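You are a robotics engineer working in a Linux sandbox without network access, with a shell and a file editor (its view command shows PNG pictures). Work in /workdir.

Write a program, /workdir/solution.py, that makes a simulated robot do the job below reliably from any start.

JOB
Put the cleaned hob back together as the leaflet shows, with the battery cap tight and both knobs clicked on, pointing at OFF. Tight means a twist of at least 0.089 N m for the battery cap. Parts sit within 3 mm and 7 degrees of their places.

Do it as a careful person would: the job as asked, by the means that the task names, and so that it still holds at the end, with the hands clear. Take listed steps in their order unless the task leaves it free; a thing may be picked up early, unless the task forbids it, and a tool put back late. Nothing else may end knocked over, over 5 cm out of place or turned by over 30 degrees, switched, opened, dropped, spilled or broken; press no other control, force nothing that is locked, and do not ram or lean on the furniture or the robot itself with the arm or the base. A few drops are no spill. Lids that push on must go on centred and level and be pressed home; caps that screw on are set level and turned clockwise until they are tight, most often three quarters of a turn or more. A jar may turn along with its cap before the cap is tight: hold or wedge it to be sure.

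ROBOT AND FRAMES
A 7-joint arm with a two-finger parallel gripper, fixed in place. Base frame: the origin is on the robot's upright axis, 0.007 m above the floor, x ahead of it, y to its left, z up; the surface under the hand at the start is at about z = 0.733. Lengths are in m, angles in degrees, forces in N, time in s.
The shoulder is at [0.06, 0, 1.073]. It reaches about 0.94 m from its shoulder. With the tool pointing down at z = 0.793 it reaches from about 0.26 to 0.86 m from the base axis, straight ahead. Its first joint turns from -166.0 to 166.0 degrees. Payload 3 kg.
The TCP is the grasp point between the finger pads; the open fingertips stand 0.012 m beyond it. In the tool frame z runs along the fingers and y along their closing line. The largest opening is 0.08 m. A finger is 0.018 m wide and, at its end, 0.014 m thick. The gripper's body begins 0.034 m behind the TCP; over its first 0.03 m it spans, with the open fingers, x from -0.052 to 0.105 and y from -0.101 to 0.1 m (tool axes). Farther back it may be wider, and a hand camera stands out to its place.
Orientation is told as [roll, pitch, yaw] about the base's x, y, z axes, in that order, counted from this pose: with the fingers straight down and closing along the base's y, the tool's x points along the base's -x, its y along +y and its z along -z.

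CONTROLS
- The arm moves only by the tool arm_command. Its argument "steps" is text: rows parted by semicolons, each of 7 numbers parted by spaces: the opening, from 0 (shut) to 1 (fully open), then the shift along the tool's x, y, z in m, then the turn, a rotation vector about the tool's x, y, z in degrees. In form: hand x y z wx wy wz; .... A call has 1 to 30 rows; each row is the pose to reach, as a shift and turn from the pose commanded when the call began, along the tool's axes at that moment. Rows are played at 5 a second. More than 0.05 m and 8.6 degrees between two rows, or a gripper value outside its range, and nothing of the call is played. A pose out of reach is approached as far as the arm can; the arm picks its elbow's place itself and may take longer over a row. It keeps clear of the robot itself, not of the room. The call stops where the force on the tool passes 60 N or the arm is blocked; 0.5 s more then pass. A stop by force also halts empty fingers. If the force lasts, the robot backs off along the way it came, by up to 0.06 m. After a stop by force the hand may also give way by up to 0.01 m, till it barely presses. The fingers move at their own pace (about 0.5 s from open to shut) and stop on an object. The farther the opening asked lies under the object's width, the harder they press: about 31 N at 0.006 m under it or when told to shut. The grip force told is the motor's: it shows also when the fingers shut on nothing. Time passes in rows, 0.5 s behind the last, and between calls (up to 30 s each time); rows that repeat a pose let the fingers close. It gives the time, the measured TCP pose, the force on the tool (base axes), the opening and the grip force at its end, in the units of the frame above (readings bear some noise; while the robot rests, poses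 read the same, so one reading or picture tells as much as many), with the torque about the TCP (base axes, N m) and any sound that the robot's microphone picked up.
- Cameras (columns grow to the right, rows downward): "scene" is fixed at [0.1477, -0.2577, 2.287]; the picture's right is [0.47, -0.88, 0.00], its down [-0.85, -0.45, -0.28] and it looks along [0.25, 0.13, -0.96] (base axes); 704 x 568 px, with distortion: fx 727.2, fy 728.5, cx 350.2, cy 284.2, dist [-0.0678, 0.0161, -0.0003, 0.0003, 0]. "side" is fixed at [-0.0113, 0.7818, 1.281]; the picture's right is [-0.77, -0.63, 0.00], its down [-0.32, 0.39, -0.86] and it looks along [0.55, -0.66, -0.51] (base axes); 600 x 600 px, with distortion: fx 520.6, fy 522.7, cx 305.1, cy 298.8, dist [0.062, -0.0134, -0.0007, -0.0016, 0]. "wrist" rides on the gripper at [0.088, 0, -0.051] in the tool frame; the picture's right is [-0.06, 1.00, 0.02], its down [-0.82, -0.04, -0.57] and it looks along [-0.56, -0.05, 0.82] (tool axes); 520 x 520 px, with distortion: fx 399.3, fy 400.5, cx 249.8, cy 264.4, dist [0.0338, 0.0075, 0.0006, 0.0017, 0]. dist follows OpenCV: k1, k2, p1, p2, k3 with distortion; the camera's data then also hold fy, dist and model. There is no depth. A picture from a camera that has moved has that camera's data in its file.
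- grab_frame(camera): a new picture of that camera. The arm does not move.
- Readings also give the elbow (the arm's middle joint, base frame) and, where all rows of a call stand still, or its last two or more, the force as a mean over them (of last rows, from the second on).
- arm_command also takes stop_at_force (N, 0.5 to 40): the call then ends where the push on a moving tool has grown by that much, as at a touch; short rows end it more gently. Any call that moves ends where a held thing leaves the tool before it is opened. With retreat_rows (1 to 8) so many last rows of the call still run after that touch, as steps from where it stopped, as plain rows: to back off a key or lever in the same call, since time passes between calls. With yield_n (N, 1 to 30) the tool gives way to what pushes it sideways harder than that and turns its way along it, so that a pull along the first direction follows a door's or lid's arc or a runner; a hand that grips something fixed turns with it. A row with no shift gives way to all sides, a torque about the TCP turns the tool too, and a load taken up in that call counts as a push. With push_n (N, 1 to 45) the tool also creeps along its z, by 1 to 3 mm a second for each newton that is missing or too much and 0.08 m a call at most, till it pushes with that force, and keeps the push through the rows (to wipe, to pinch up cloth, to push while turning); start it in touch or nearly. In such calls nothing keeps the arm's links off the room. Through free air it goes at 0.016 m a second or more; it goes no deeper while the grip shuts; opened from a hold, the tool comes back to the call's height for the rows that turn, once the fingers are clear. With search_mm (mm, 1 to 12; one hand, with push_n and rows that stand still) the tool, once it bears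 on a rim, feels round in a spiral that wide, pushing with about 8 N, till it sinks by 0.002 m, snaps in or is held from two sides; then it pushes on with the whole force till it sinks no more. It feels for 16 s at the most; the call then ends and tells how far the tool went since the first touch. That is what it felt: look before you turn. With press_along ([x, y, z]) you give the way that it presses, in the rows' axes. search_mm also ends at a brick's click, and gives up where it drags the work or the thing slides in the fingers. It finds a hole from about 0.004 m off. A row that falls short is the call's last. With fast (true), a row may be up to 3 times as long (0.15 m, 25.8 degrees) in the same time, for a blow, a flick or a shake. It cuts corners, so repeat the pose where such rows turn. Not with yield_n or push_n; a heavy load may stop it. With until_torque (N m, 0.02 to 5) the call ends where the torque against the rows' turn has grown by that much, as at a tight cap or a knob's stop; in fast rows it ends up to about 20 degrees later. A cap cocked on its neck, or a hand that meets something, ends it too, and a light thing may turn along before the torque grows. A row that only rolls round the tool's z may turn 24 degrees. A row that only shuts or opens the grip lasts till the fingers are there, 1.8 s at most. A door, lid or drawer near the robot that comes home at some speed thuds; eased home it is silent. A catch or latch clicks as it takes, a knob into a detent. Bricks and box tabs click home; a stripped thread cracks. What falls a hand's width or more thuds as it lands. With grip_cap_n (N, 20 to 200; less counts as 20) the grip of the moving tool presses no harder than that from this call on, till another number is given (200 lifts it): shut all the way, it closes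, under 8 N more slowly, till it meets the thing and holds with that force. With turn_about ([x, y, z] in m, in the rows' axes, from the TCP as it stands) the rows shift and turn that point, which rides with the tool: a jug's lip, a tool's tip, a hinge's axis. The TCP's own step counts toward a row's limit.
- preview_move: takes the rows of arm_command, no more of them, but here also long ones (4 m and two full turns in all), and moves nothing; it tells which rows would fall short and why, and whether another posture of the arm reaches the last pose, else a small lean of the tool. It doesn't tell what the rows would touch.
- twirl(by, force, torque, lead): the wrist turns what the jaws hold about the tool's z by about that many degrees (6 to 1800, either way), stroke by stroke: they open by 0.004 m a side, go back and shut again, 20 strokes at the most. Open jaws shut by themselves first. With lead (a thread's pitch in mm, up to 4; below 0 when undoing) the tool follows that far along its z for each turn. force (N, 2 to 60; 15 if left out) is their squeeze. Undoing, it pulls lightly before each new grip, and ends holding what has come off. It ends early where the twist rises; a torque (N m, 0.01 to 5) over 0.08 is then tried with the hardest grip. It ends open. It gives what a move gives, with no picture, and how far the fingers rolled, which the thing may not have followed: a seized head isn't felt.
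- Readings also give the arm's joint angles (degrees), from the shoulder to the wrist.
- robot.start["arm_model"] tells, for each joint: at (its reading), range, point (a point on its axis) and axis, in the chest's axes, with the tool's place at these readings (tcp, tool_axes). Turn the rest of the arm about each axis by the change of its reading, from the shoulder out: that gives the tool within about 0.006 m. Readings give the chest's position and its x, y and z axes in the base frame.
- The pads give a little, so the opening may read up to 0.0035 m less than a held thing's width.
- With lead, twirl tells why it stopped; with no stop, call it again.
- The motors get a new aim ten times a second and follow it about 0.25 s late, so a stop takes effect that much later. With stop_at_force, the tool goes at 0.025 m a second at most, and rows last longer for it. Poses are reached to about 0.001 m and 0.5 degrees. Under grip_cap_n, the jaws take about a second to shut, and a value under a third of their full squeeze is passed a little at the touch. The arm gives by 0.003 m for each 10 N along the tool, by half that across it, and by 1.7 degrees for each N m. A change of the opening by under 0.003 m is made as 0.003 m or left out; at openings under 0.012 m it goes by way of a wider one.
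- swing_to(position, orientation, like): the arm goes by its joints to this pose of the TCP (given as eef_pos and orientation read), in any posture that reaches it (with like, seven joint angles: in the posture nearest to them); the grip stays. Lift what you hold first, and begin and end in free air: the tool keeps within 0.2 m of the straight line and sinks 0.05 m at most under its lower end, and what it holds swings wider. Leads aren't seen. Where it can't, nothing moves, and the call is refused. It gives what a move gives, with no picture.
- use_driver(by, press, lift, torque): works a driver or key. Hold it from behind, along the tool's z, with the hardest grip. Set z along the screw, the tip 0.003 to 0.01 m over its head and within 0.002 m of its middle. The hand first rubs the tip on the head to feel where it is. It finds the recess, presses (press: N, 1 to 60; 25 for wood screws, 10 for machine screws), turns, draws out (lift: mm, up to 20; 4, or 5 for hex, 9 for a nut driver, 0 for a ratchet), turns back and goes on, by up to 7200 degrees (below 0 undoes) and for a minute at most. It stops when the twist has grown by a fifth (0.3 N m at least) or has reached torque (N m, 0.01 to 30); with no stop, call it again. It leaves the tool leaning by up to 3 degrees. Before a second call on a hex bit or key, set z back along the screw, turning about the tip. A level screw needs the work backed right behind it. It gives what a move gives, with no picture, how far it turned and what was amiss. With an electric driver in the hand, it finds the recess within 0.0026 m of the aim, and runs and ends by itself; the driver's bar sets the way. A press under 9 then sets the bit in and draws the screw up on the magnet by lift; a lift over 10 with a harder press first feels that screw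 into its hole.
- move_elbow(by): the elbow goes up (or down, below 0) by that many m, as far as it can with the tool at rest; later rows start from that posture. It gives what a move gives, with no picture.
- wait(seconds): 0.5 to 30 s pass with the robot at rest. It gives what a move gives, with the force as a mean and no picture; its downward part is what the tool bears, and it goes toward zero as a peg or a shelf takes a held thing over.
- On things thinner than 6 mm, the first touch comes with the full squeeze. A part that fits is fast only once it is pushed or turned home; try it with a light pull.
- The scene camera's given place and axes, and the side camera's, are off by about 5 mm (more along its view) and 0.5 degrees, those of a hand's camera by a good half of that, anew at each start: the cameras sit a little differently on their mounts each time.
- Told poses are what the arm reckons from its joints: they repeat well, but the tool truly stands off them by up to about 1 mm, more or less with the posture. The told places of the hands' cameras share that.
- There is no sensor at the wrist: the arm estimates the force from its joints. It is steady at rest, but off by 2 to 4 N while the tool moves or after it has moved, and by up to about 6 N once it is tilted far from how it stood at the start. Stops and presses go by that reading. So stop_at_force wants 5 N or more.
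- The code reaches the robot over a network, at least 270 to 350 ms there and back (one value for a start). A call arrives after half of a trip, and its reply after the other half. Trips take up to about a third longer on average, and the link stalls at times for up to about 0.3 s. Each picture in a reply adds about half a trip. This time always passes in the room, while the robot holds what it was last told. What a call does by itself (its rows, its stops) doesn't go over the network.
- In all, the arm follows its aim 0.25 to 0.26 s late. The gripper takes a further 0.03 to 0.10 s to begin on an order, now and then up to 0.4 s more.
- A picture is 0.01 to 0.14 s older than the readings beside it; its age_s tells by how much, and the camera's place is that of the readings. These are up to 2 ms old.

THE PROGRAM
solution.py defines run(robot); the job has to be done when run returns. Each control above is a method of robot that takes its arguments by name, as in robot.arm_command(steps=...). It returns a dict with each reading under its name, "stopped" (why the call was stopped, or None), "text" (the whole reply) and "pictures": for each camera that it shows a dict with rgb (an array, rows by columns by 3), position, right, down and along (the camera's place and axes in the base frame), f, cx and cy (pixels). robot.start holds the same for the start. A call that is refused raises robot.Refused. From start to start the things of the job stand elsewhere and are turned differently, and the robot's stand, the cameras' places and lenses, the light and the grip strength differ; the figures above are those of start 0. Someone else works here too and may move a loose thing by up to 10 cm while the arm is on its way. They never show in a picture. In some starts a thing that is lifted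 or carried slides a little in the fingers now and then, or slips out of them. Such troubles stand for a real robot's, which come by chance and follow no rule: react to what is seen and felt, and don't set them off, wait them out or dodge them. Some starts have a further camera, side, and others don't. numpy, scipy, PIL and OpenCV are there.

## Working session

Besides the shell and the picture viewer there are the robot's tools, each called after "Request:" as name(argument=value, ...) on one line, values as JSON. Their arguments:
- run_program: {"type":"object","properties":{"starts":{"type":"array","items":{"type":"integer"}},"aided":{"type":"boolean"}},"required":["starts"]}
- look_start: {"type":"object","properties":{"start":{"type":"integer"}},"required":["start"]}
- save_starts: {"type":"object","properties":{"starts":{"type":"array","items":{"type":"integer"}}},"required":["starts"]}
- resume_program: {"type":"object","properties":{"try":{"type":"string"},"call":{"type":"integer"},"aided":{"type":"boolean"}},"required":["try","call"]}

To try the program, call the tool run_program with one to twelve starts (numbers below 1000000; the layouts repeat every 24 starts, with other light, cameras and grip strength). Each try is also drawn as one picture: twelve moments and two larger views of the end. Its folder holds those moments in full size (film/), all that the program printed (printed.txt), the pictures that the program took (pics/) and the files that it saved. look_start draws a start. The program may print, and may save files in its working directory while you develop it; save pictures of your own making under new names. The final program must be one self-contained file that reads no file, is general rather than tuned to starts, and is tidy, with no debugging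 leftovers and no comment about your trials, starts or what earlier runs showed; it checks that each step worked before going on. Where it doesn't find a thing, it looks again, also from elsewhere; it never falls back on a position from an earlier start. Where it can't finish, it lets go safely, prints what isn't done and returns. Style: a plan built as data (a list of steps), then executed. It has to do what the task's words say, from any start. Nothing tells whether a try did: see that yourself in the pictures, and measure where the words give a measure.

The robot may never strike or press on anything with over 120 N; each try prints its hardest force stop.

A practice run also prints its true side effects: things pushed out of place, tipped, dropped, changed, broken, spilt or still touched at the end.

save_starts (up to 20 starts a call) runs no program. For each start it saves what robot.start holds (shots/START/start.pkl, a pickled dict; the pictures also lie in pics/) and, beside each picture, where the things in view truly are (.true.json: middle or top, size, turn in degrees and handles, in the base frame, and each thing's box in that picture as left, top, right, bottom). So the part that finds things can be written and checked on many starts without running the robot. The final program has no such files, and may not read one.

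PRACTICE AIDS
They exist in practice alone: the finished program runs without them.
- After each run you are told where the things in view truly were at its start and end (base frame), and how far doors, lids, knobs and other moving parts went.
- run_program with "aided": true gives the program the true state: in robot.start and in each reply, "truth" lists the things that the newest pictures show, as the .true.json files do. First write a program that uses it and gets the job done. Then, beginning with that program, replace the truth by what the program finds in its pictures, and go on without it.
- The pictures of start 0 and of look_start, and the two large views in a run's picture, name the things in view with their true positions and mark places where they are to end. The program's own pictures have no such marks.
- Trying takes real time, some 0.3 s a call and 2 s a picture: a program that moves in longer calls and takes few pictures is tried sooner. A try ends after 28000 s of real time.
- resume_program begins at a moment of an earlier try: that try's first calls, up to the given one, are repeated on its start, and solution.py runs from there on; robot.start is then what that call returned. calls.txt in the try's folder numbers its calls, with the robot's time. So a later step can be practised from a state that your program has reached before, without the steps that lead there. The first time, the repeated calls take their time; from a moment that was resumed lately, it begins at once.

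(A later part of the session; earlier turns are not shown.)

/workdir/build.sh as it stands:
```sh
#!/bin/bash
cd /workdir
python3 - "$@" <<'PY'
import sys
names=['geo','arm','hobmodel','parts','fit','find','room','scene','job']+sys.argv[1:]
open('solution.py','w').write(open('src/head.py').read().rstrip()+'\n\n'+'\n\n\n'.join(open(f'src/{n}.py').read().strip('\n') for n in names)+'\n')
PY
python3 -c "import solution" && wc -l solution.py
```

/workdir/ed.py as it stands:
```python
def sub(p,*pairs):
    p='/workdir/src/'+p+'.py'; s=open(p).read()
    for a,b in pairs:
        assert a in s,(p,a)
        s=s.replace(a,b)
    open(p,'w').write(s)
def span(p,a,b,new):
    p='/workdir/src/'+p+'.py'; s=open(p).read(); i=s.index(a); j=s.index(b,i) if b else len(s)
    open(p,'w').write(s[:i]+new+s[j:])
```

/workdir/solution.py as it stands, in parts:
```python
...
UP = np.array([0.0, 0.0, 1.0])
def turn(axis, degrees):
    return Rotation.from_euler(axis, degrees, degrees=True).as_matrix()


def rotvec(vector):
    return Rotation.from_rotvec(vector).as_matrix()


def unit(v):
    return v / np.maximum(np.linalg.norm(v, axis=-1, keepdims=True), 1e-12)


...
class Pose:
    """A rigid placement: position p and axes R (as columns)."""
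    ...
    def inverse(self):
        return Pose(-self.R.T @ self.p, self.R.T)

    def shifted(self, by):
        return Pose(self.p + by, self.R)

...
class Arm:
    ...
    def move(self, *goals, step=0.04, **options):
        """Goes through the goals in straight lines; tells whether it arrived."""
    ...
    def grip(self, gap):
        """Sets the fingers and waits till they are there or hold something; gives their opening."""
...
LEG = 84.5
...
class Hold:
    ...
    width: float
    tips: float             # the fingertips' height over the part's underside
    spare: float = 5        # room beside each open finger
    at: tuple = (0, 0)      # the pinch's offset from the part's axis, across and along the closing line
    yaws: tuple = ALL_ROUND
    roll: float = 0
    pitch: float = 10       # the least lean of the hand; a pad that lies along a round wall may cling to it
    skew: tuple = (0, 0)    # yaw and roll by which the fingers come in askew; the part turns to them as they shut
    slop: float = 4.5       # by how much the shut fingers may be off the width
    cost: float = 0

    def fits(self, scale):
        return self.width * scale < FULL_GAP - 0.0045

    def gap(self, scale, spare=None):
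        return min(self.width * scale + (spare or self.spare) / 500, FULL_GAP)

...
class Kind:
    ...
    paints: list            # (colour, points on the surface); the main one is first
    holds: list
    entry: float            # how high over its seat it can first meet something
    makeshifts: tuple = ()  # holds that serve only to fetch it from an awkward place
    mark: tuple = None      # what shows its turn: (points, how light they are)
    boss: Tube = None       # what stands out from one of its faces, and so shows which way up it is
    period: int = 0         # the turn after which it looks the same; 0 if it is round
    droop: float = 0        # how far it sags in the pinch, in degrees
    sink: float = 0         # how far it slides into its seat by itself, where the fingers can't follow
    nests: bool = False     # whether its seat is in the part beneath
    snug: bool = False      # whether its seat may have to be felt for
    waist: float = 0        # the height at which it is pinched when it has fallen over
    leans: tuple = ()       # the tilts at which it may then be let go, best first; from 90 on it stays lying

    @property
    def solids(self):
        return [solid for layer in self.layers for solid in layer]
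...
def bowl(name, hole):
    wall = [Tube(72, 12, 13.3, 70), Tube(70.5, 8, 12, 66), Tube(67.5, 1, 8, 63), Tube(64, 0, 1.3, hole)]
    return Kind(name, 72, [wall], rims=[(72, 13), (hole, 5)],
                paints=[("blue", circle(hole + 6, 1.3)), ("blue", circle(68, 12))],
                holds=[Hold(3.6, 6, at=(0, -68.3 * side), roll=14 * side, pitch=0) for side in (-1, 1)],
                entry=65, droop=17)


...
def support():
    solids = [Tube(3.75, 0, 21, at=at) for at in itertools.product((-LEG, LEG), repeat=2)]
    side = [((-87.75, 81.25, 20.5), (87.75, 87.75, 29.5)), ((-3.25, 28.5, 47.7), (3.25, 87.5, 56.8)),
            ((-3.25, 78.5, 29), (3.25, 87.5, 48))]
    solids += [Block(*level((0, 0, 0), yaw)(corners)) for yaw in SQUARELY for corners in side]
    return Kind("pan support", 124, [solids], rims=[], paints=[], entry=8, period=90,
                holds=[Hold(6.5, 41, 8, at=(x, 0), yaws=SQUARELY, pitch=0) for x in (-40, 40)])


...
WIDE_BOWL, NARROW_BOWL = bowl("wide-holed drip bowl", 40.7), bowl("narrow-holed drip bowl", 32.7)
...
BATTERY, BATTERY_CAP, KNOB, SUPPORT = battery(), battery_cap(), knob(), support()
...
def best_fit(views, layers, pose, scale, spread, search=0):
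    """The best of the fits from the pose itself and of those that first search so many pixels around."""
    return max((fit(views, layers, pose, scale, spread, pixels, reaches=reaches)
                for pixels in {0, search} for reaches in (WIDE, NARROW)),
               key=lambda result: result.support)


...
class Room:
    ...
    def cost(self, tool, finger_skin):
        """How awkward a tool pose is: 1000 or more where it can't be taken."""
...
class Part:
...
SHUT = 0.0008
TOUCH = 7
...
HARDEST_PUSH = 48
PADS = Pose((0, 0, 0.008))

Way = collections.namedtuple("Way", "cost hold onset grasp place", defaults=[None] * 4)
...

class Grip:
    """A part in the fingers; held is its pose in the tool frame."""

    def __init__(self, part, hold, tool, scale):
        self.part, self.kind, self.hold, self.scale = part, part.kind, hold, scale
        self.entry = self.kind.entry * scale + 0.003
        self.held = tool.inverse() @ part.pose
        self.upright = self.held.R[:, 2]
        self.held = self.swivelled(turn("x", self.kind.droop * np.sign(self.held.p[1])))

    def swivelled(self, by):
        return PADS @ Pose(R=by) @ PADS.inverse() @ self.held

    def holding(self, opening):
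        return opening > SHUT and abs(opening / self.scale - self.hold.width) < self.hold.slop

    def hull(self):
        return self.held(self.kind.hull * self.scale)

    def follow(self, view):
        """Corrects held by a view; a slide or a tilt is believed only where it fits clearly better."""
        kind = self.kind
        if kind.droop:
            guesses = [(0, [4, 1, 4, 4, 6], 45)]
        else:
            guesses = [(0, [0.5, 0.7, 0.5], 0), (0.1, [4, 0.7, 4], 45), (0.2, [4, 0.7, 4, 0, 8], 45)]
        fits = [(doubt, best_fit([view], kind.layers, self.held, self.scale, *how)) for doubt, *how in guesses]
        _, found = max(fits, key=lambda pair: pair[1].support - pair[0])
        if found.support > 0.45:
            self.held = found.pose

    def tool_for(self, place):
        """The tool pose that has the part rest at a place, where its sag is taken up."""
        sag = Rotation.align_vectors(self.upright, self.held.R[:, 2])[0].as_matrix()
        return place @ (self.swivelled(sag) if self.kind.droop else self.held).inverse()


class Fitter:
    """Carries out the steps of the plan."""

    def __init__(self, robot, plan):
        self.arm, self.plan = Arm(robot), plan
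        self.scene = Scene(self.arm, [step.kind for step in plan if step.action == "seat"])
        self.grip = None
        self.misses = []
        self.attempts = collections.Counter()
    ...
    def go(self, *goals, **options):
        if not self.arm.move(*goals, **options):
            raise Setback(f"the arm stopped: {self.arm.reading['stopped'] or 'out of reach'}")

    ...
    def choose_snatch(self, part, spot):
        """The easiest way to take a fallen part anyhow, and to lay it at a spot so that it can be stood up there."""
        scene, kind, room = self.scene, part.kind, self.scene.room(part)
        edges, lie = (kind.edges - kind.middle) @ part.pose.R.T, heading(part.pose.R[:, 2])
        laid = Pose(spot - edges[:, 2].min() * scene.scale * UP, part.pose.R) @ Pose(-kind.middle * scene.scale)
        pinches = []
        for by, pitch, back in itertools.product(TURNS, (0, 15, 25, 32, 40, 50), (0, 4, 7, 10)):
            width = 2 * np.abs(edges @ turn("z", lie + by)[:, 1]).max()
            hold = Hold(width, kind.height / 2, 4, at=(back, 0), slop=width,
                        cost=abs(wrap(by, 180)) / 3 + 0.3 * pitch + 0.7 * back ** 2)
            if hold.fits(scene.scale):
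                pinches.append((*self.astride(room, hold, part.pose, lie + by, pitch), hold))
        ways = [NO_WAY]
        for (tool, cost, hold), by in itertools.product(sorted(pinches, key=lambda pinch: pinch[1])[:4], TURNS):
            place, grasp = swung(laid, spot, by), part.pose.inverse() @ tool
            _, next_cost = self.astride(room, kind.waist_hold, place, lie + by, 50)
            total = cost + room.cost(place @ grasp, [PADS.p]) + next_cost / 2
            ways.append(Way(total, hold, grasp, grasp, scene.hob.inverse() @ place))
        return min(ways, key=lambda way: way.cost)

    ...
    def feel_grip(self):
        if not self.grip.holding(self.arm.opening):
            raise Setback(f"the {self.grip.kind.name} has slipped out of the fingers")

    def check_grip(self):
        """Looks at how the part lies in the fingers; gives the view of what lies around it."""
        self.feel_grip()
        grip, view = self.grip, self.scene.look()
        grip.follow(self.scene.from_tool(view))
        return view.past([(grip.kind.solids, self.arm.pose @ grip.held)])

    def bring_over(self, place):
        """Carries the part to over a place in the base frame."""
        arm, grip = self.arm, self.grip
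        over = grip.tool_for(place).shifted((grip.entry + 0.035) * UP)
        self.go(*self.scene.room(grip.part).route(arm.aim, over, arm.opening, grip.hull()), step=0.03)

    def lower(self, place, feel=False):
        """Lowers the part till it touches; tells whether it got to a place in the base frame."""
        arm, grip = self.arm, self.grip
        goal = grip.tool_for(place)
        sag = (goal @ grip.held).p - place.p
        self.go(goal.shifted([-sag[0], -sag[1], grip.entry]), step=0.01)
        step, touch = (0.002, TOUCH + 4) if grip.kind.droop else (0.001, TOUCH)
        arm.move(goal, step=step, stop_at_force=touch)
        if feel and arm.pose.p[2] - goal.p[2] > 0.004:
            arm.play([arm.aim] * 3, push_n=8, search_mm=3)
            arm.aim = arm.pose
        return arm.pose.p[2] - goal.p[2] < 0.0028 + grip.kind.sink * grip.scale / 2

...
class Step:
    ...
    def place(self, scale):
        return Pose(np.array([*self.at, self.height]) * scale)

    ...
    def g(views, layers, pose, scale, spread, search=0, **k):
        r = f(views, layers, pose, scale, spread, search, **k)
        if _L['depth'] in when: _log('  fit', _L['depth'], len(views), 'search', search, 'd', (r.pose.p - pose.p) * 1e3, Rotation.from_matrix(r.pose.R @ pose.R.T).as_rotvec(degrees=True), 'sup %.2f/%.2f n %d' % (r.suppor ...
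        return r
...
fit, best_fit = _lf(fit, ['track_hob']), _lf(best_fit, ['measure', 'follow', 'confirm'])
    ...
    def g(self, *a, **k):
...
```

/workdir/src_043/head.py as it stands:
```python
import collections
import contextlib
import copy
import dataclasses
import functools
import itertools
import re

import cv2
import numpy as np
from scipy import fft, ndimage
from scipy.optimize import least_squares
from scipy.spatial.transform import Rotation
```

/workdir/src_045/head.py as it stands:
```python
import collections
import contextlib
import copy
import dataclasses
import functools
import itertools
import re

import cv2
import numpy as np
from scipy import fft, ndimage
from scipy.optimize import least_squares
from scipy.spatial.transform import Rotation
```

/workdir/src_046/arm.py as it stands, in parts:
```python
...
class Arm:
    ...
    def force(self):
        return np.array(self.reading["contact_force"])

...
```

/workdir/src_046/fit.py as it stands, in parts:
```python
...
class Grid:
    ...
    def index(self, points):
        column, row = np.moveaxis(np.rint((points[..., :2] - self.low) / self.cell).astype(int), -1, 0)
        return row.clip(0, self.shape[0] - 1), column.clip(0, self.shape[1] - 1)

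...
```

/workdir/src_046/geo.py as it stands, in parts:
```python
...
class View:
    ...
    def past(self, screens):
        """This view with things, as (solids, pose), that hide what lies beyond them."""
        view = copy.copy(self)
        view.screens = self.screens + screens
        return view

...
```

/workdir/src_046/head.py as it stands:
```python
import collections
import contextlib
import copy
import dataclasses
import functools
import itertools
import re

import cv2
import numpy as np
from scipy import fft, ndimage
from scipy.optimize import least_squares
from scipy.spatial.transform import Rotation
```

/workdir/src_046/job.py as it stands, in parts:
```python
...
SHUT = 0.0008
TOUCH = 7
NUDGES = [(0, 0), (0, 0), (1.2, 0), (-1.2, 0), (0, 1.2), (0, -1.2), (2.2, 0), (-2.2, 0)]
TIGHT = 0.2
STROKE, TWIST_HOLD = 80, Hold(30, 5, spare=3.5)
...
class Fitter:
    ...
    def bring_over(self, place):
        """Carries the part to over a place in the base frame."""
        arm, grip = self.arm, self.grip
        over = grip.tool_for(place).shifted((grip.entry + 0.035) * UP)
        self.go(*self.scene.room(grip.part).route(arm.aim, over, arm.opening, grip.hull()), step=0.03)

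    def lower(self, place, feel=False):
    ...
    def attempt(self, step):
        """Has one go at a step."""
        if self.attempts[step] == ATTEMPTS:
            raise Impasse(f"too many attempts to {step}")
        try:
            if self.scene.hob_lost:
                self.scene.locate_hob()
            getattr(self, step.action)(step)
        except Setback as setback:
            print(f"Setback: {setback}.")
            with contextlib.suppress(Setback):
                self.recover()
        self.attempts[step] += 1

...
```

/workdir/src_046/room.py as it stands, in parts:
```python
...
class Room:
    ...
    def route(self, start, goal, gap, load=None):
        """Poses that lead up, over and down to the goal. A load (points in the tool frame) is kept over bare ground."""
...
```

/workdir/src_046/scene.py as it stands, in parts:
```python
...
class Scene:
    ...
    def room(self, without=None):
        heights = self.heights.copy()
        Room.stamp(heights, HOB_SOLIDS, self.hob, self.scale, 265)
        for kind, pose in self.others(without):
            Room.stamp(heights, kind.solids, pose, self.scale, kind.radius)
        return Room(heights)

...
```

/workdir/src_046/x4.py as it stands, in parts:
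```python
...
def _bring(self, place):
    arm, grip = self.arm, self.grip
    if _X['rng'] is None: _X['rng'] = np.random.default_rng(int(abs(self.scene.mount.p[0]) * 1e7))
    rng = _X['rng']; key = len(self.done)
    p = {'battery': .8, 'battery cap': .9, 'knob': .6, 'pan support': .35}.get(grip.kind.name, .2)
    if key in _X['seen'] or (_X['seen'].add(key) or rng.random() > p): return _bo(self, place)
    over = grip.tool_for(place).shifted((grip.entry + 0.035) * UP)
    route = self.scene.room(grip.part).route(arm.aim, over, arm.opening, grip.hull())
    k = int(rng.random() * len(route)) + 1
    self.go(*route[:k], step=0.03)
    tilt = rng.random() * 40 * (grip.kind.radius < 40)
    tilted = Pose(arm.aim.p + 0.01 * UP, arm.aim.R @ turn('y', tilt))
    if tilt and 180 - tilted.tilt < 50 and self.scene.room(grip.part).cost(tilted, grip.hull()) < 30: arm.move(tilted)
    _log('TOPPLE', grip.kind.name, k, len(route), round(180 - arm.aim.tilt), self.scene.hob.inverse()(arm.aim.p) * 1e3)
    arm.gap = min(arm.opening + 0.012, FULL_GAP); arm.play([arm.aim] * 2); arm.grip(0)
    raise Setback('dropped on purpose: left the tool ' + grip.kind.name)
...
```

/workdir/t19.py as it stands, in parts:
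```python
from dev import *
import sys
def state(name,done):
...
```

View /workdir/v/show.png

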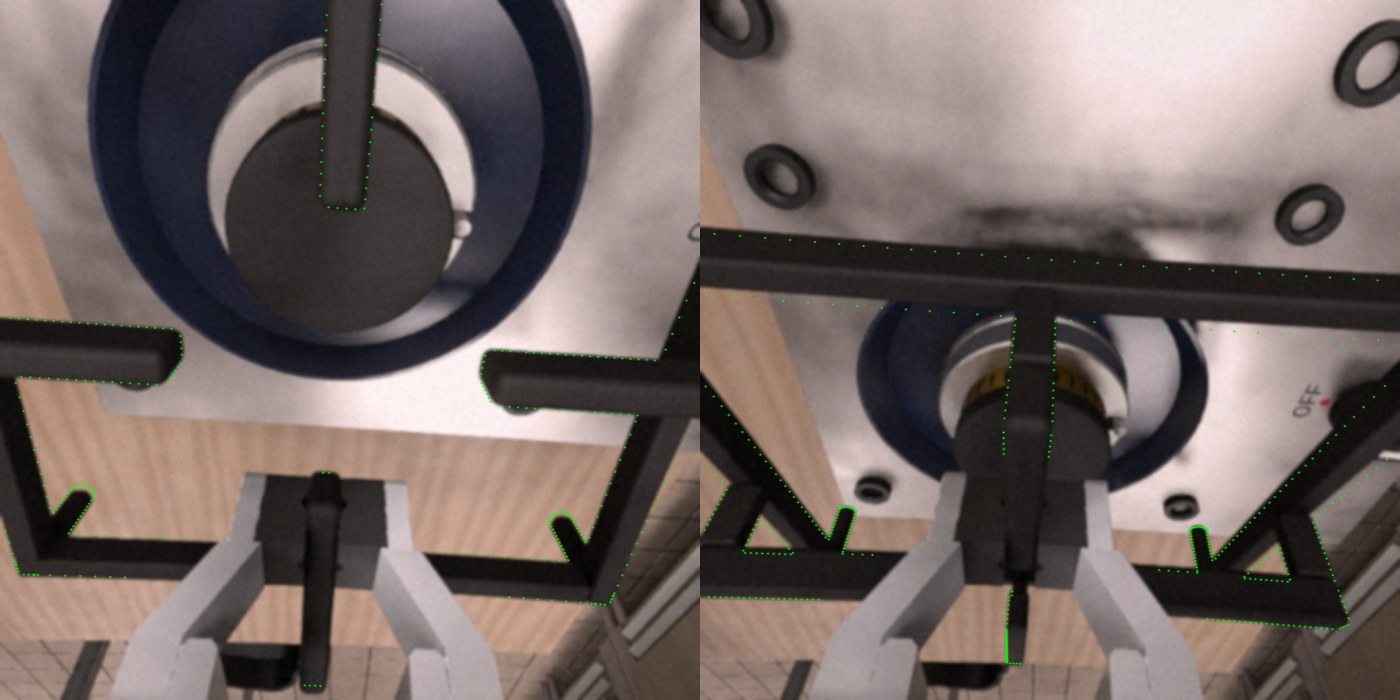

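```bash
cd /workdir && cat > e.py <<'EOF'
from ed import *
span('job','class Grip:','class Fitter:','''class Grip:
    """A part in the fingers; held is its pose in the tool frame."""

    def __init__(self, part, hold, tool, scale):
        self.part, self.kind, self.hold, self.scale = part, part.kind, hold, scale
        self.held = tool.inverse() @ part.pose
        self.upright = self.held.R[:, 2]
        self.far_side = -unit(self.held.inverse().p * [1, 1, 0])
        self.sag_axis = self.held.R @ np.cross(UP, self.far_side)
        self.held = self.swivelled(self.kind.droop * self.sag_axis)

    def swivelled(self, by):
        """held, turned between the pads by a rotation vector in degrees."""
        pivot = Pose(self.hold.pivot / 1000 * UP)
        return pivot @ Pose(R=rotvec(np.radians(by))) @ pivot.inverse() @ self.held

    def holding(self, opening):
        return opening > SHUT and abs(opening / self.scale - self.hold.width) < self.hold.slop

    def hull(self):
        return self.held(self.kind.hull * self.scale)

    def follow(self, view):
        """Corrects held by a view; a slide or a tilt is believed only where it fits clearly better."""
        kind, held = self.kind, self.held
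        guesses = [(0, held, [0.5, 0.7, 0.5], 0), (0.1, held, [4, 0.7, 4], 45), (0.2, held, [4, 0.7, 4, 0, 8], 45)]
        if kind.droop:
            guesses = [(0, held, [4, 1, 4, 4, 6], 45)]
        if kind.legs:
            guesses += [(0.12, self.swivelled(by * self.sag_axis), [2, 0.7, 2, 0, 2], 0) for by in range(-10, 37, 2)]
        fits = [(doubt, best_fit([view], kind.layers, pose, self.scale, *how)) for doubt, pose, *how in guesses]
        _, found = max(fits, key=lambda pair: pair[1].support - pair[0])
        if found.support > 0.45:
            self.held = found.pose

    def descent(self, place):
        """Tool poses that lead from where the part can first meet something down to a place.

        A part that sags is levelled by its seat; if it has legs, it rocks down on the lower pair.
        """
        kind, entry = self.kind, (self.kind.entry * self.scale + 0.003) * UP
        sag = Rotation.align_vectors(self.held.R[:, 2], self.upright)[0].as_rotvec(degrees=True)
        levelled = place @ self.swivelled(-sag).inverse()
        if kind.droop:
            return [levelled.shifted((place.p - (levelled @ self.held).p) * [1, 1, 0] + entry), levelled]
        poses = [place @ self.held.inverse()]
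        if kind.legs and sag @ self.sag_axis > 4:
            toe = kind.legs * self.scale * self.far_side
            poses = [levelled.shifted(place(toe) - levelled(self.swivelled(-share * sag)(toe)))
                     for share in np.linspace(0, 1, 4)]
        return [poses[0].shifted(entry), *poses]


''')
sub('job',("PADS = Pose((0, 0, 0.008))\n",""),
("room.cost(place @ grasp, [PADS.p])","room.cost(place @ grasp, np.zeros((1, 3)))"),
("over = grip.tool_for(place).shifted((grip.entry + 0.035) * UP)","over = grip.descent(place)[0].shifted(0.035 * UP)"),
("""        goal = grip.tool_for(place)
        sag = (goal @ grip.held).p - place.p
        self.go(goal.shifted([-sag[0], -sag[1], grip.entry]), step=0.01)
        step, touch = (0.002, TOUCH + 4) if grip.kind.droop else (0.001, TOUCH)
        arm.move(goal, step=step, stop_at_force=touch)
""","""        entry, *rocking, goal = grip.descent(place)
        self.go(entry, step=0.01)
        step, touch = (0.002, TOUCH + 4) if grip.kind.droop or rocking else (0.001, TOUCH)
        arm.move(*rocking, goal, step=step, stop_at_force=touch)
"""),
("""        self.feel_grip()
        self.bring_over(place)
""","""        self.feel_grip()
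        if part.kind.legs:
            self.go(self.arm.aim.shifted(0.05 * UP), step=0.012)
            self.check_grip()
        self.bring_over(place)
"""))
sub('parts',("""    slop: float = 4.5 ""","""    pivot: float = 0        # how far beyond the TCP the part swivels, if it sags
    slop: float = 4.5 """),
("""    sink: float = 0  ""","""    legs: float = 0         # how far from its axis its pairs of legs stand
    sink: float = 0  """),
("roll=14 * side, pitch=0) for","roll=14 * side, pitch=0, pivot=8) for"),
("entry=8, period=90,","entry=8, period=90, legs=LEG,"))
EOF
PYTHONPATH=. python3 e.py && sed -i 's/over = grip.tool_for(place).shifted((grip.entry + 0.035) \* UP)/over = grip.descent(place)[0].shifted(0.035 * UP)/' src/x4.py && ./build.sh && grep -n "tool_for\|PADS\|grip.entry" solution.py; cat > t34.py <<'EOF'
from t19 import *
s=1e-3
for kind in (WIDE_BOWL,SUPPORT,KNOB):
  for hold in kind.holds[:2]:
    for pitch in (0,30):
        tool=hold.tool(s,0,pitch); part=Part(kind,Pose()); g=Grip(part,hold,tool,s); h=tool.inverse()
        P=Pose((0,0,.008)); old=P@Pose(R=turn('x',kind.droop*np.sign(h.p[1])))@P.inverse()@h
        d=old.inverse()@g.held
        print(kind.name,hold.at,pitch,g.sag_axis.round(2),(d.p*1e3).round(1),Rotation.from_matrix(d.R).as_rotvec(degrees=True).round(1), ((tool@g.swivelled(10*g.sag_axis)).p*1e3).round())
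EOF
python3 t34.py
```

```text
1944 solution.py
wide-holed drip bowl (0, 68.3) 0 [-1.  0.  0.] [0. 0. 0.] [-0.  0.  0.] [  0.  12. -30.]
wide-holed drip bowl (0, 68.3) 30 [-0.87 -0.   -0.5 ] [ 8.6  1.7 -3.2] [2.2 3.2 7.8] [ -0.  14. -30.]
wide-holed drip bowl (0, -68.3) 0 [1. 0. 0.] [0. 0. 0.] [0. 0. 0.] [  0. -12. -30.]
wide-holed drip bowl (0, -68.3) 30 [ 0.87 -0.    0.5 ] [ 8.6 -1.7 -3.2] [-2.2  3.2 -7.8] [ -0. -14. -30.]
pan support (-40, 0) 0 [0. 1. 0.] [0. 0. 0.] [0. 0. 0.] [-10.   0.  -6.]
pan support (-40, 0) 30 [0. 1. 0.] [0. 0. 0.] [0. 0. 0.] [-10.   0.  -6.]
pan support (40, 0) 0 [ 0. -1.  0.] [0. 0. 0.] [0. 0. 0.] [10.  0. -6.]
pan support (40, 0) 30 [ 0. -1.  0.] [0. 0. 0.] [0. 0. 0.] [10.  0. -6.]
knob (0, 0) 0 [0. 0. 0.] [0. 0. 0.] [0. 0. 0.] [0. 0. 0.]
knob (0, 0) 30 [ 0. -0.  0.] [0. 0. 0.] [0. 0. 0.] [0. 0. 0.]
knob (0, 0) 0 [0. 0. 0.] [0. 0. 0.] [0. 0. 0.] [0. 0. 0.]
knob (0, 0) 30 [ 0. -0.  0.] [0. 0. 0.] [0. 0. 0.] [0. 0. 0.]
```

```bash
cd /workdir && cat > e.py <<'EOF'
from ed import *
sub('job',("""        self.far_side = -unit(self.held.inverse().p * [1, 1, 0])
        self.sag_axis = self.held.R @ np.cross(UP, self.far_side)
""","""        self.sag_axis = -np.sign([*hold.at[::-1], 0])
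"""),
("toe = kind.legs * self.scale * self.far_side","toe = -kind.legs * self.scale * unit(self.held.inverse().p * [1, 1, 0])"))
EOF
PYTHONPATH=. python3 e.py && python3 t34.py | head -8 && ./build.sh dbg res x1
```

```text
wide-holed drip bowl (0, 68.3) 0 [-1. -0. -0.] [0. 0. 0.] [0. 0. 0.] [  0.  12. -30.]
wide-holed drip bowl (0, 68.3) 30 [-1. -0. -0.] [0. 0. 0.] [0. 0. 0.] [-13.  12. -27.]
wide-holed drip bowl (0, -68.3) 0 [ 1. -0. -0.] [0. 0. 0.] [0. 0. 0.] [  0. -12. -30.]
wide-holed drip bowl (0, -68.3) 30 [ 1. -0. -0.] [0. 0. 0.] [0. 0. 0.] [-13. -12. -27.]
pan support (-40, 0) 0 [0 1 0] [0. 0. 0.] [0. 0. 0.] [-10.   0.  -6.]
pan support (-40, 0) 30 [0 1 0] [0. 0. 0.] [0. 0. 0.] [-10.   0.  -6.]
pan support (40, 0) 0 [ 0 -1  0] [0. 0. 0.] [0. 0. 0.] [10.  0. -6.]
pan support (40, 0) 30 [ 0 -1  0] [0. 0. 0.] [0. 0. 0.] [10.  0. -6.]
2044 solution.py
```

Request:
resume_program(try="046_start2410", call=511)

```text
start 2410: the program ran to its end; ended at 1399 s after 86 calls; force stops 0; side effects: none; picture: runs/049_start2410/film.png
truly, at the start (base frame, m): demonstration hob middle [0.467, -0.056, 0.792], turned -92.0 degrees; wide-holed drip bowl middle [0.638, 0.27, 0.75], turned -165.0 degrees; large burner head middle [0.643, -0.554, 0.753], turned -138.0 degrees; large flame ring middle [0.698, -0.283, 0.749], turned -170.0 degrees; large burner cap middle [0.727, 0.047, 0.751], turned -167.0 degrees; pan support middle [0.399, 0.28, 0.773], turned -93.0 degrees; narrow-holed drip bowl middle [0.612, -0.401, 0.75], turned -75.0 degrees; small burner head middle [0.615, 0.544, 0.753], turned -9.0 degrees; small flame ring middle [0.678, -0.124, 0.749], turned 120.0 degrees; small burner cap middle [0.831, -0.389, 0.751],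 turned 80.0 degrees; pan support middle [0.43, -0.405, 0.773], turned -95.0 degrees; spark battery middle [0.298, -0.419, 0.769], turned 61.0 degrees; gas knob middle [0.41, 0.507, 0.756], turned -109.0 degrees; gas knob middle [0.467, -0.63, 0.756], turned -143.0 degrees; battery cap middle [0.523, 0.365, 0.755], turned -72.0 degrees
truly, at the end (base frame, m): demonstration hob middle [0.466, -0.056, 0.792], turned -92.0 degrees; wide-holed drip bowl middle [0.512, 0.048, 0.82], turned 176.0 degrees; large burner head middle [0.51, 0.047, 0.829], turned -95.0 degrees; large flame ring middle [0.511, 0.047, 0.839], turned -172.0 degrees; large burner cap middle [0.511, 0.047, 0.847], turned -155.0 degrees; pan support middle [0.51, 0.048, 0.843], turned -93.0 degrees; narrow-holed drip bowl middle [0.502, -0.163, 0.82], turned -40.0 degrees; small burner head middle [0.502, -0.163, 0.829], turned -92.0 degrees; small flame ring middle [0.503, -0.162, 0.839], turned -99.0 degrees; small burner cap middle [0.503, -0.162, 0.847], turned -42.0 degrees; pan support middle [0.503, -0.164, 0.843], turned -92.0 degrees; gas knob middle [0.363, 0.053, 0.828], turned -95.0 degrees; gas knob middle [0.354, -0.156, 0.828], turned -93.0 degrees; battery cap middle [0.359, -0.052, 0.827], turned -150.0 degrees
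Setback: the arm stopped: stopped in row 3: the held thing left the tool; the commanded pose is now the measured one.
19
```

```bash
cd /workdir && cat > lf.py <<'EOF'
import sys,re,glob
d=glob.glob('/workdir/runs/'+sys.argv[1])[0]; a,b=map(int,sys.argv[2:4]); sup=[]
for l in open(d+'/log.txt'):
    n=int(l[1:l.index(']')])
    if not a<=n<=b or re.search(r"stops so far|track_hob|fit confirm|askew",l): continue
    if 'fit follow' in l: sup.append(re.search(r'sup (\S+?)/',l)[1][1:]); continue
    l=re.sub(r' J \[.*','',l.rstrip()).replace('arm_command','').replace(',','').replace("'",'').replace('stop_at_force','saf')
    print(re.sub(' +',' ',l)[:120],*(sup[:3]+[max(sup)] if sup else [])); sup=[]
EOF
python3 lf.py 049_start2410 20 90
```

```text
[20] . {saf: 7} 1215.2 [0.4014 0.3195 0.7967] [0.1 -0.2 86.3] F [0.5 -0.7 0.0] M -0.04 o 0.0224
[21] . 1216.7 [0.4015 0.3195 0.7966] [0.0 -0.2 86.8] F [0.9 -0.5 0.1] M 0.13 o 0.0072
[22] . 1218.1 [0.4008 0.3192 0.8163] [0.2 -0.2 86.7] F [0.3 -0.6 -11.7] M -0.17 o 0.0072
[23] . 1219.9 [0.4015 0.3199 0.867] [0.0 0.0 86.5] F [-0.4 -0.3 -11.9] M -0.03 o 0.0072
[24] HELD pan support [-0.9 0.1 0.3] [ 0. -0.8 0. ] .34 .42 .63 .64
[25] . 1230.9 [0.5546 0.1587 0.9222] [0.3 0.7 86.8] F [1.0 0.3 -10.4] M -0.09 o 0.0072
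[26] . 1232.6 [0.5119 0.0868 0.9137] [0.2 0.7 87.0] F [0.3 0.7 -11.4] M 0.04 o 0.0072
[27] HELD pan support [-3.6 -0. 2.5] [ 0. -3.6 -0. ] .20 .41 .62 .63
[28] . 1239.6 [0.5122 0.0825 0.8872] [0.3 0.1 87.1] F [-0.2 -0.6 -11.0] M 0.08 o 0.0072
[29] . {saf: 11} 1242.8 [0.5124 0.0871 0.8689] [-0.1 1.3 87.3] F [1.5 -1.1 -4.7] M 0.11 o 0.0072
[30] . 1244.5 [0.5126 0.0871 0.8692] [-0.1 1.5 87.3] F [0.9 -0.8 -1.0] M 0.01 o 0.014
[31] . 1246.3 [0.5117 0.0865 0.8919] [0.0 0.1 87.3] F [0.8 0.0 -0.2] M -0.11 o 0.014
[32] . 1247.5 [0.5126 0.0855 0.9582] [-0.1 0.1 87.3] F [1.2 -0.9 -1.0] M -0.11 o 0.014
[33] . 1249.2 [0.5128 0.0856 0.958] [-0.1 0.1 87.3] F [1.3 -0.8 -0.9] M -0.09 o 0.08
[35] . 1253.5 [0.5957 0.0208 0.9918] [0.1 -0.4 157.4] F [0.2 -0.3 0.4] M -0.03 o 0.08
[36] fit measure 2 search 20 d [-0.4 0. 0.4] [-0.2 -0.2 -0.4] sup 0.80/0.81 n 1298
[36] INSPECT pan support True [-0.7 -0.7 0.3] [ 0.2 -0.2 -0.3]
[36] WAY pan support [ 429.6 -406.1 743.7] cost 0 width 6 lean 0>0 twist 46->20 slack 224 cpu 0.5 [105. 40. 0.]
[37] . 1257.2 [0.5954 0.0212 1.1103] [0.0 -0.1 157.4] F [0.1 -0.6 0.1] M -0.12 o 0.08
[38] . swing_to 1260.8 [0.3896 -0.4029 1.1102] [-0.1 0.0 -4.8] F [0.5 -1.0 -0.2] M -0.03 o 0.08
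[39] . 1263.5 [0.3894 -0.402 0.8863] [0.3 0.0 -4.6] F [1.0 -0.7 0.6] M 0.01 o 0.08
[40] fit measure 1 search 20 d [0.1 0.1 0. ] [ 0. 0. -0.] sup 0.75/0.75 n 787
[41] . 1266.0 [0.3894 -0.402 0.8865] [0.3 0.0 -4.6] F [1.0 -0.6 0.7] M 0.0 o 0.022
[42] . {saf: 9} 1269.0 [0.3899 -0.4031 0.8322] [0.3 0.0 -4.6] F [0.2 -0.6 0.1] M 0.03 o 0.022
[43] fit measure 2 search 0 d [-0.3 0. 0.7] [0. 0. 0.] sup 0.84/0.80 n 1386
[44] . 1271.4 [0.3891 -0.4025 0.8217] [0.3 0.0 -4.6] F [0.4 -0.6 0.5] M 0.09 o 0.022
[45] . {saf: 7} 1274.8 [0.3898 -0.4027 0.7974] [-0.2 0.0 -4.7] F [0.2 -1.5 0.5] M 0.0 o 0.022
[46] . 1276.2 [0.3898 -0.4026 0.7975] [-0.1 0.0 -4.8] F [0.1 -1.2 0.6] M 0.06 o 0.0068
[47] . 1278.0 [0.39 -0.4028 0.8183] [-0.2 -0.1 -4.7] F [0.6 -1.5 0.9] M -0.05 o 0.0
[47] ! [stopped in row 3: the held thing left the tool; the commanded pose is ]
[47] SETBACK in carry the arm stopped: stopped in row 3: the held thing left the tool; the commanded pose is now the mea
[48] . wait {seconds: 1} 1279.8 [0.39 -0.4028 0.8182] [-0.2 0.0 -4.7] F [0.4 -1.2 0.5] M -0.05 o 0.0
[49] . 1281.2 [0.39 -0.4028 0.8182] [-0.2 0.0 -4.7] F [0.3 -1.2 0.5] M -0.06 o 0.014
[50] . 1283.0 [0.3903 -0.403 0.8436] [-0.2 0.0 -4.7] F [0.7 0.1 -0.4] M -0.21 o 0.014
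[51] . 1284.3 [0.39 -0.4022 0.9083] [-0.2 0.0 -4.7] F [0.6 -0.1 0.7] M -0.16 o 0.014
[52] . 1286.6 [0.3904 -0.4026 1.1104] [0.0 0.0 -4.7] F [0.8 -0.6 -0.1] M 0.06 o 0.08
[53] . swing_to 1290.7 [0.4555 -0.3703 1.11] [-0.2 11.9 -137.8] F [0.1 -0.5 0.9] M 0.05 o 0.08
[54] . 1293.0 [0.4561 -0.3719 0.9746] [0.2 11.9 -137.7] F [0.1 -1.0 -0.6] M 0.1 o 0.08
[56] . 1297.9 [0.3943 -0.381 0.9735] [0.1 11.8 -47.6] F [-0.2 -0.5 0.6] M -0.12 o 0.08
[58] . 1302.6 [0.4041 -0.4413 0.9743] [-0.1 11.7 42.4] F [0.7 0.5 -1.2] M -0.15 o 0.08
[60] . 1307.3 [0.4647 -0.4317 0.9739] [0.0 12.0 132.4] F [0.5 -0.2 -1.0] M 0.03 o 0.08
[61] SEARCH search_near pan support [([429.0 -406.0 744.0] 0)] cpu 74
[61] WAY pan support [ 428.8 -405.8 743.7] cost 0 width 6 lean 0>0 twist 41->17 slack 225 cpu 0.5 [105. 40. 0.]
[62] . 1340.2 [0.4653 -0.432 1.1093] [0.1 0.1 132.3] F [0.1 0.0 -0.4] M -0.02 o 0.08
[63] . swing_to 1345.2 [0.4694 -0.4089 1.1101] [-0.1 -0.2 -3.9] F [0.1 0.4 -0.6] M -0.09 o 0.08
[64] . 1347.9 [0.4675 -0.4072 0.8862] [0.1 0.1 -3.9] F [0.9 -0.6 0.6] M 0.02 o 0.08
[65] fit measure 1 search 20 d [0.1 0.4 0. ] [0. 0. 0.] sup 0.93/0.93 n 552
[66] . 1350.5 [0.4675 -0.4073 0.8866] [0.1 0.1 -3.9] F [0.8 -0.7 0.5] M -0.01 o 0.022
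[67] . {saf: 9} 1353.5 [0.4682 -0.4086 0.8328] [0.1 0.1 -3.9] F [-0.3 -0.8 -0.3] M -0.02 o 0.022
[68] fit measure 2 search 0 d [-0.1 0.1 0.3] [ 0. 0. -0.] sup 0.86/0.78 n 1000
[69] . 1355.8 [0.4686 -0.4082 0.821] [0.1 0.1 -3.9] F [-0.4 -0.2 0.6] M 0.02 o 0.022
[70] . {saf: 7} 1359.0 [0.4686 -0.4077 0.7969] [0.0 0.1 -3.9] F [0.8 -0.6 0.4] M -0.01 o 0.022
[71] . 1360.5 [0.4686 -0.4079 0.7969] [0.0 0.0 -4.2] F [1.5 -1.4 0.7] M 0.02 o 0.0068
[72] . 1361.9 [0.4683 -0.4085 0.8165] [-0.2 -0.2 -4.3] F [-0.2 0.9 -12.4] M -0.04 o 0.0072
[73] . 1363.7 [0.4689 -0.4079 0.867] [0.1 0.1 -4.3] F [0.8 -0.9 -12.7] M -0.11 o 0.0072
[74] HELD pan support [-5.6 0.5 4.3] [ 0. -5.4 0. ] .18 .38 .63 .65
[75] . 1373.2 [0.5374 -0.166 0.9251] [0.2 0.0 -2.4] F [1.0 -0.6 -10.5] M -0.05 o 0.0068
[76] HELD pan support [-10.3 0. 6.4] [ 0. -9.9 0. ] .18 .28 .29 .64
[77] . 1379.8 [0.5242 -0.1654 0.9111] [0.2 0.1 -2.4] F [1.0 0.2 -12.2] M -0.03 o 0.0068
[78] . {saf: 11} 1385.0 [0.5393 -0.1657 0.8782] [0.1 1.5 -2.5] F [-1.5 2.8 -5.7] M -0.16 o 0.0068
[79] . {saf: 11} 1387.0 [0.5428 -0.1659 0.8696] [-0.1 1.0 -2.5] F [0.2 1.6 -5.1] M 0.0 o 0.0072
[80] . 1389.1 [0.5425 -0.1655 0.8699] [-0.1 1.0 -2.5] F [0.3 -0.6 0.7] M 0.01 o 0.014
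[81] . 1390.9 [0.5428 -0.1661 0.893] [-0.1 -0.5 -2.5] F [0.5 -0.4 0.3] M -0.1 o 0.014
[82] . 1392.2 [0.542 -0.1652 0.9592] [-0.1 0.1 -2.5] F [0.5 0.2 -0.3] M -0.05 o 0.014
[83] . 1393.8 [0.5422 -0.1653 0.9592] [-0.2 0.1 -2.5] F [0.5 0.5 0.1] M -0.06 o 0.08
[85] . 1398.4 [0.4824 -0.2508 0.9922] [-0.3 -0.3 71.2] F [-0.1 -0.2 0.1] M -0.06 o 0.08
[86] fit measure 2 search 20 d [ 0.3 -0.2 0.1] [-0.1 0.2 0. ] sup 0.80/0.77 n 1295
[86] INSPECT pan support True [0.7 1. 0.5] [-0.2 -0.1 0. ]
```

```bash
cd /workdir && cat > e.py <<'EOF'
from ed import *
sub('job',("""    def hull(self):
        return self.held(self.kind.hull * self.scale)
""","""    def hull(self, creep):
        \"\"\"Points around the part, as it lies and as it would after sagging by so many more degrees.\"\"\"
        return np.vstack([self.swivelled(by * self.sag_axis)(self.kind.hull * self.scale) for by in {0, creep}])
"""),
("""        self.go(*self.scene.room(grip.part).route(arm.aim, over, arm.opening, grip.hull()), step=0.03)
""","""        load = grip.hull(creep=15 if grip.kind.legs and arm.force[2] < -HEAVY else 0)
        self.go(*self.scene.room(grip.part).route(arm.aim, over, arm.opening, load), step=0.03)
"""),
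("""TOUCH = 7
""","""TOUCH = 7
HEAVY = 7.5
"""),
("""            print(f"Setback: {setback}.")
""","""            print(f"Setback: {setback}.")
            self.done = {past: part for past, part in self.done.items() if past.action != "review"}
"""))
EOF
PYTHONPATH=. python3 e.py && sed -i 's/grip.hull())/grip.hull(0))/' src/x4.py && ./build.sh dbg
```

```text
2017 solution.py
```

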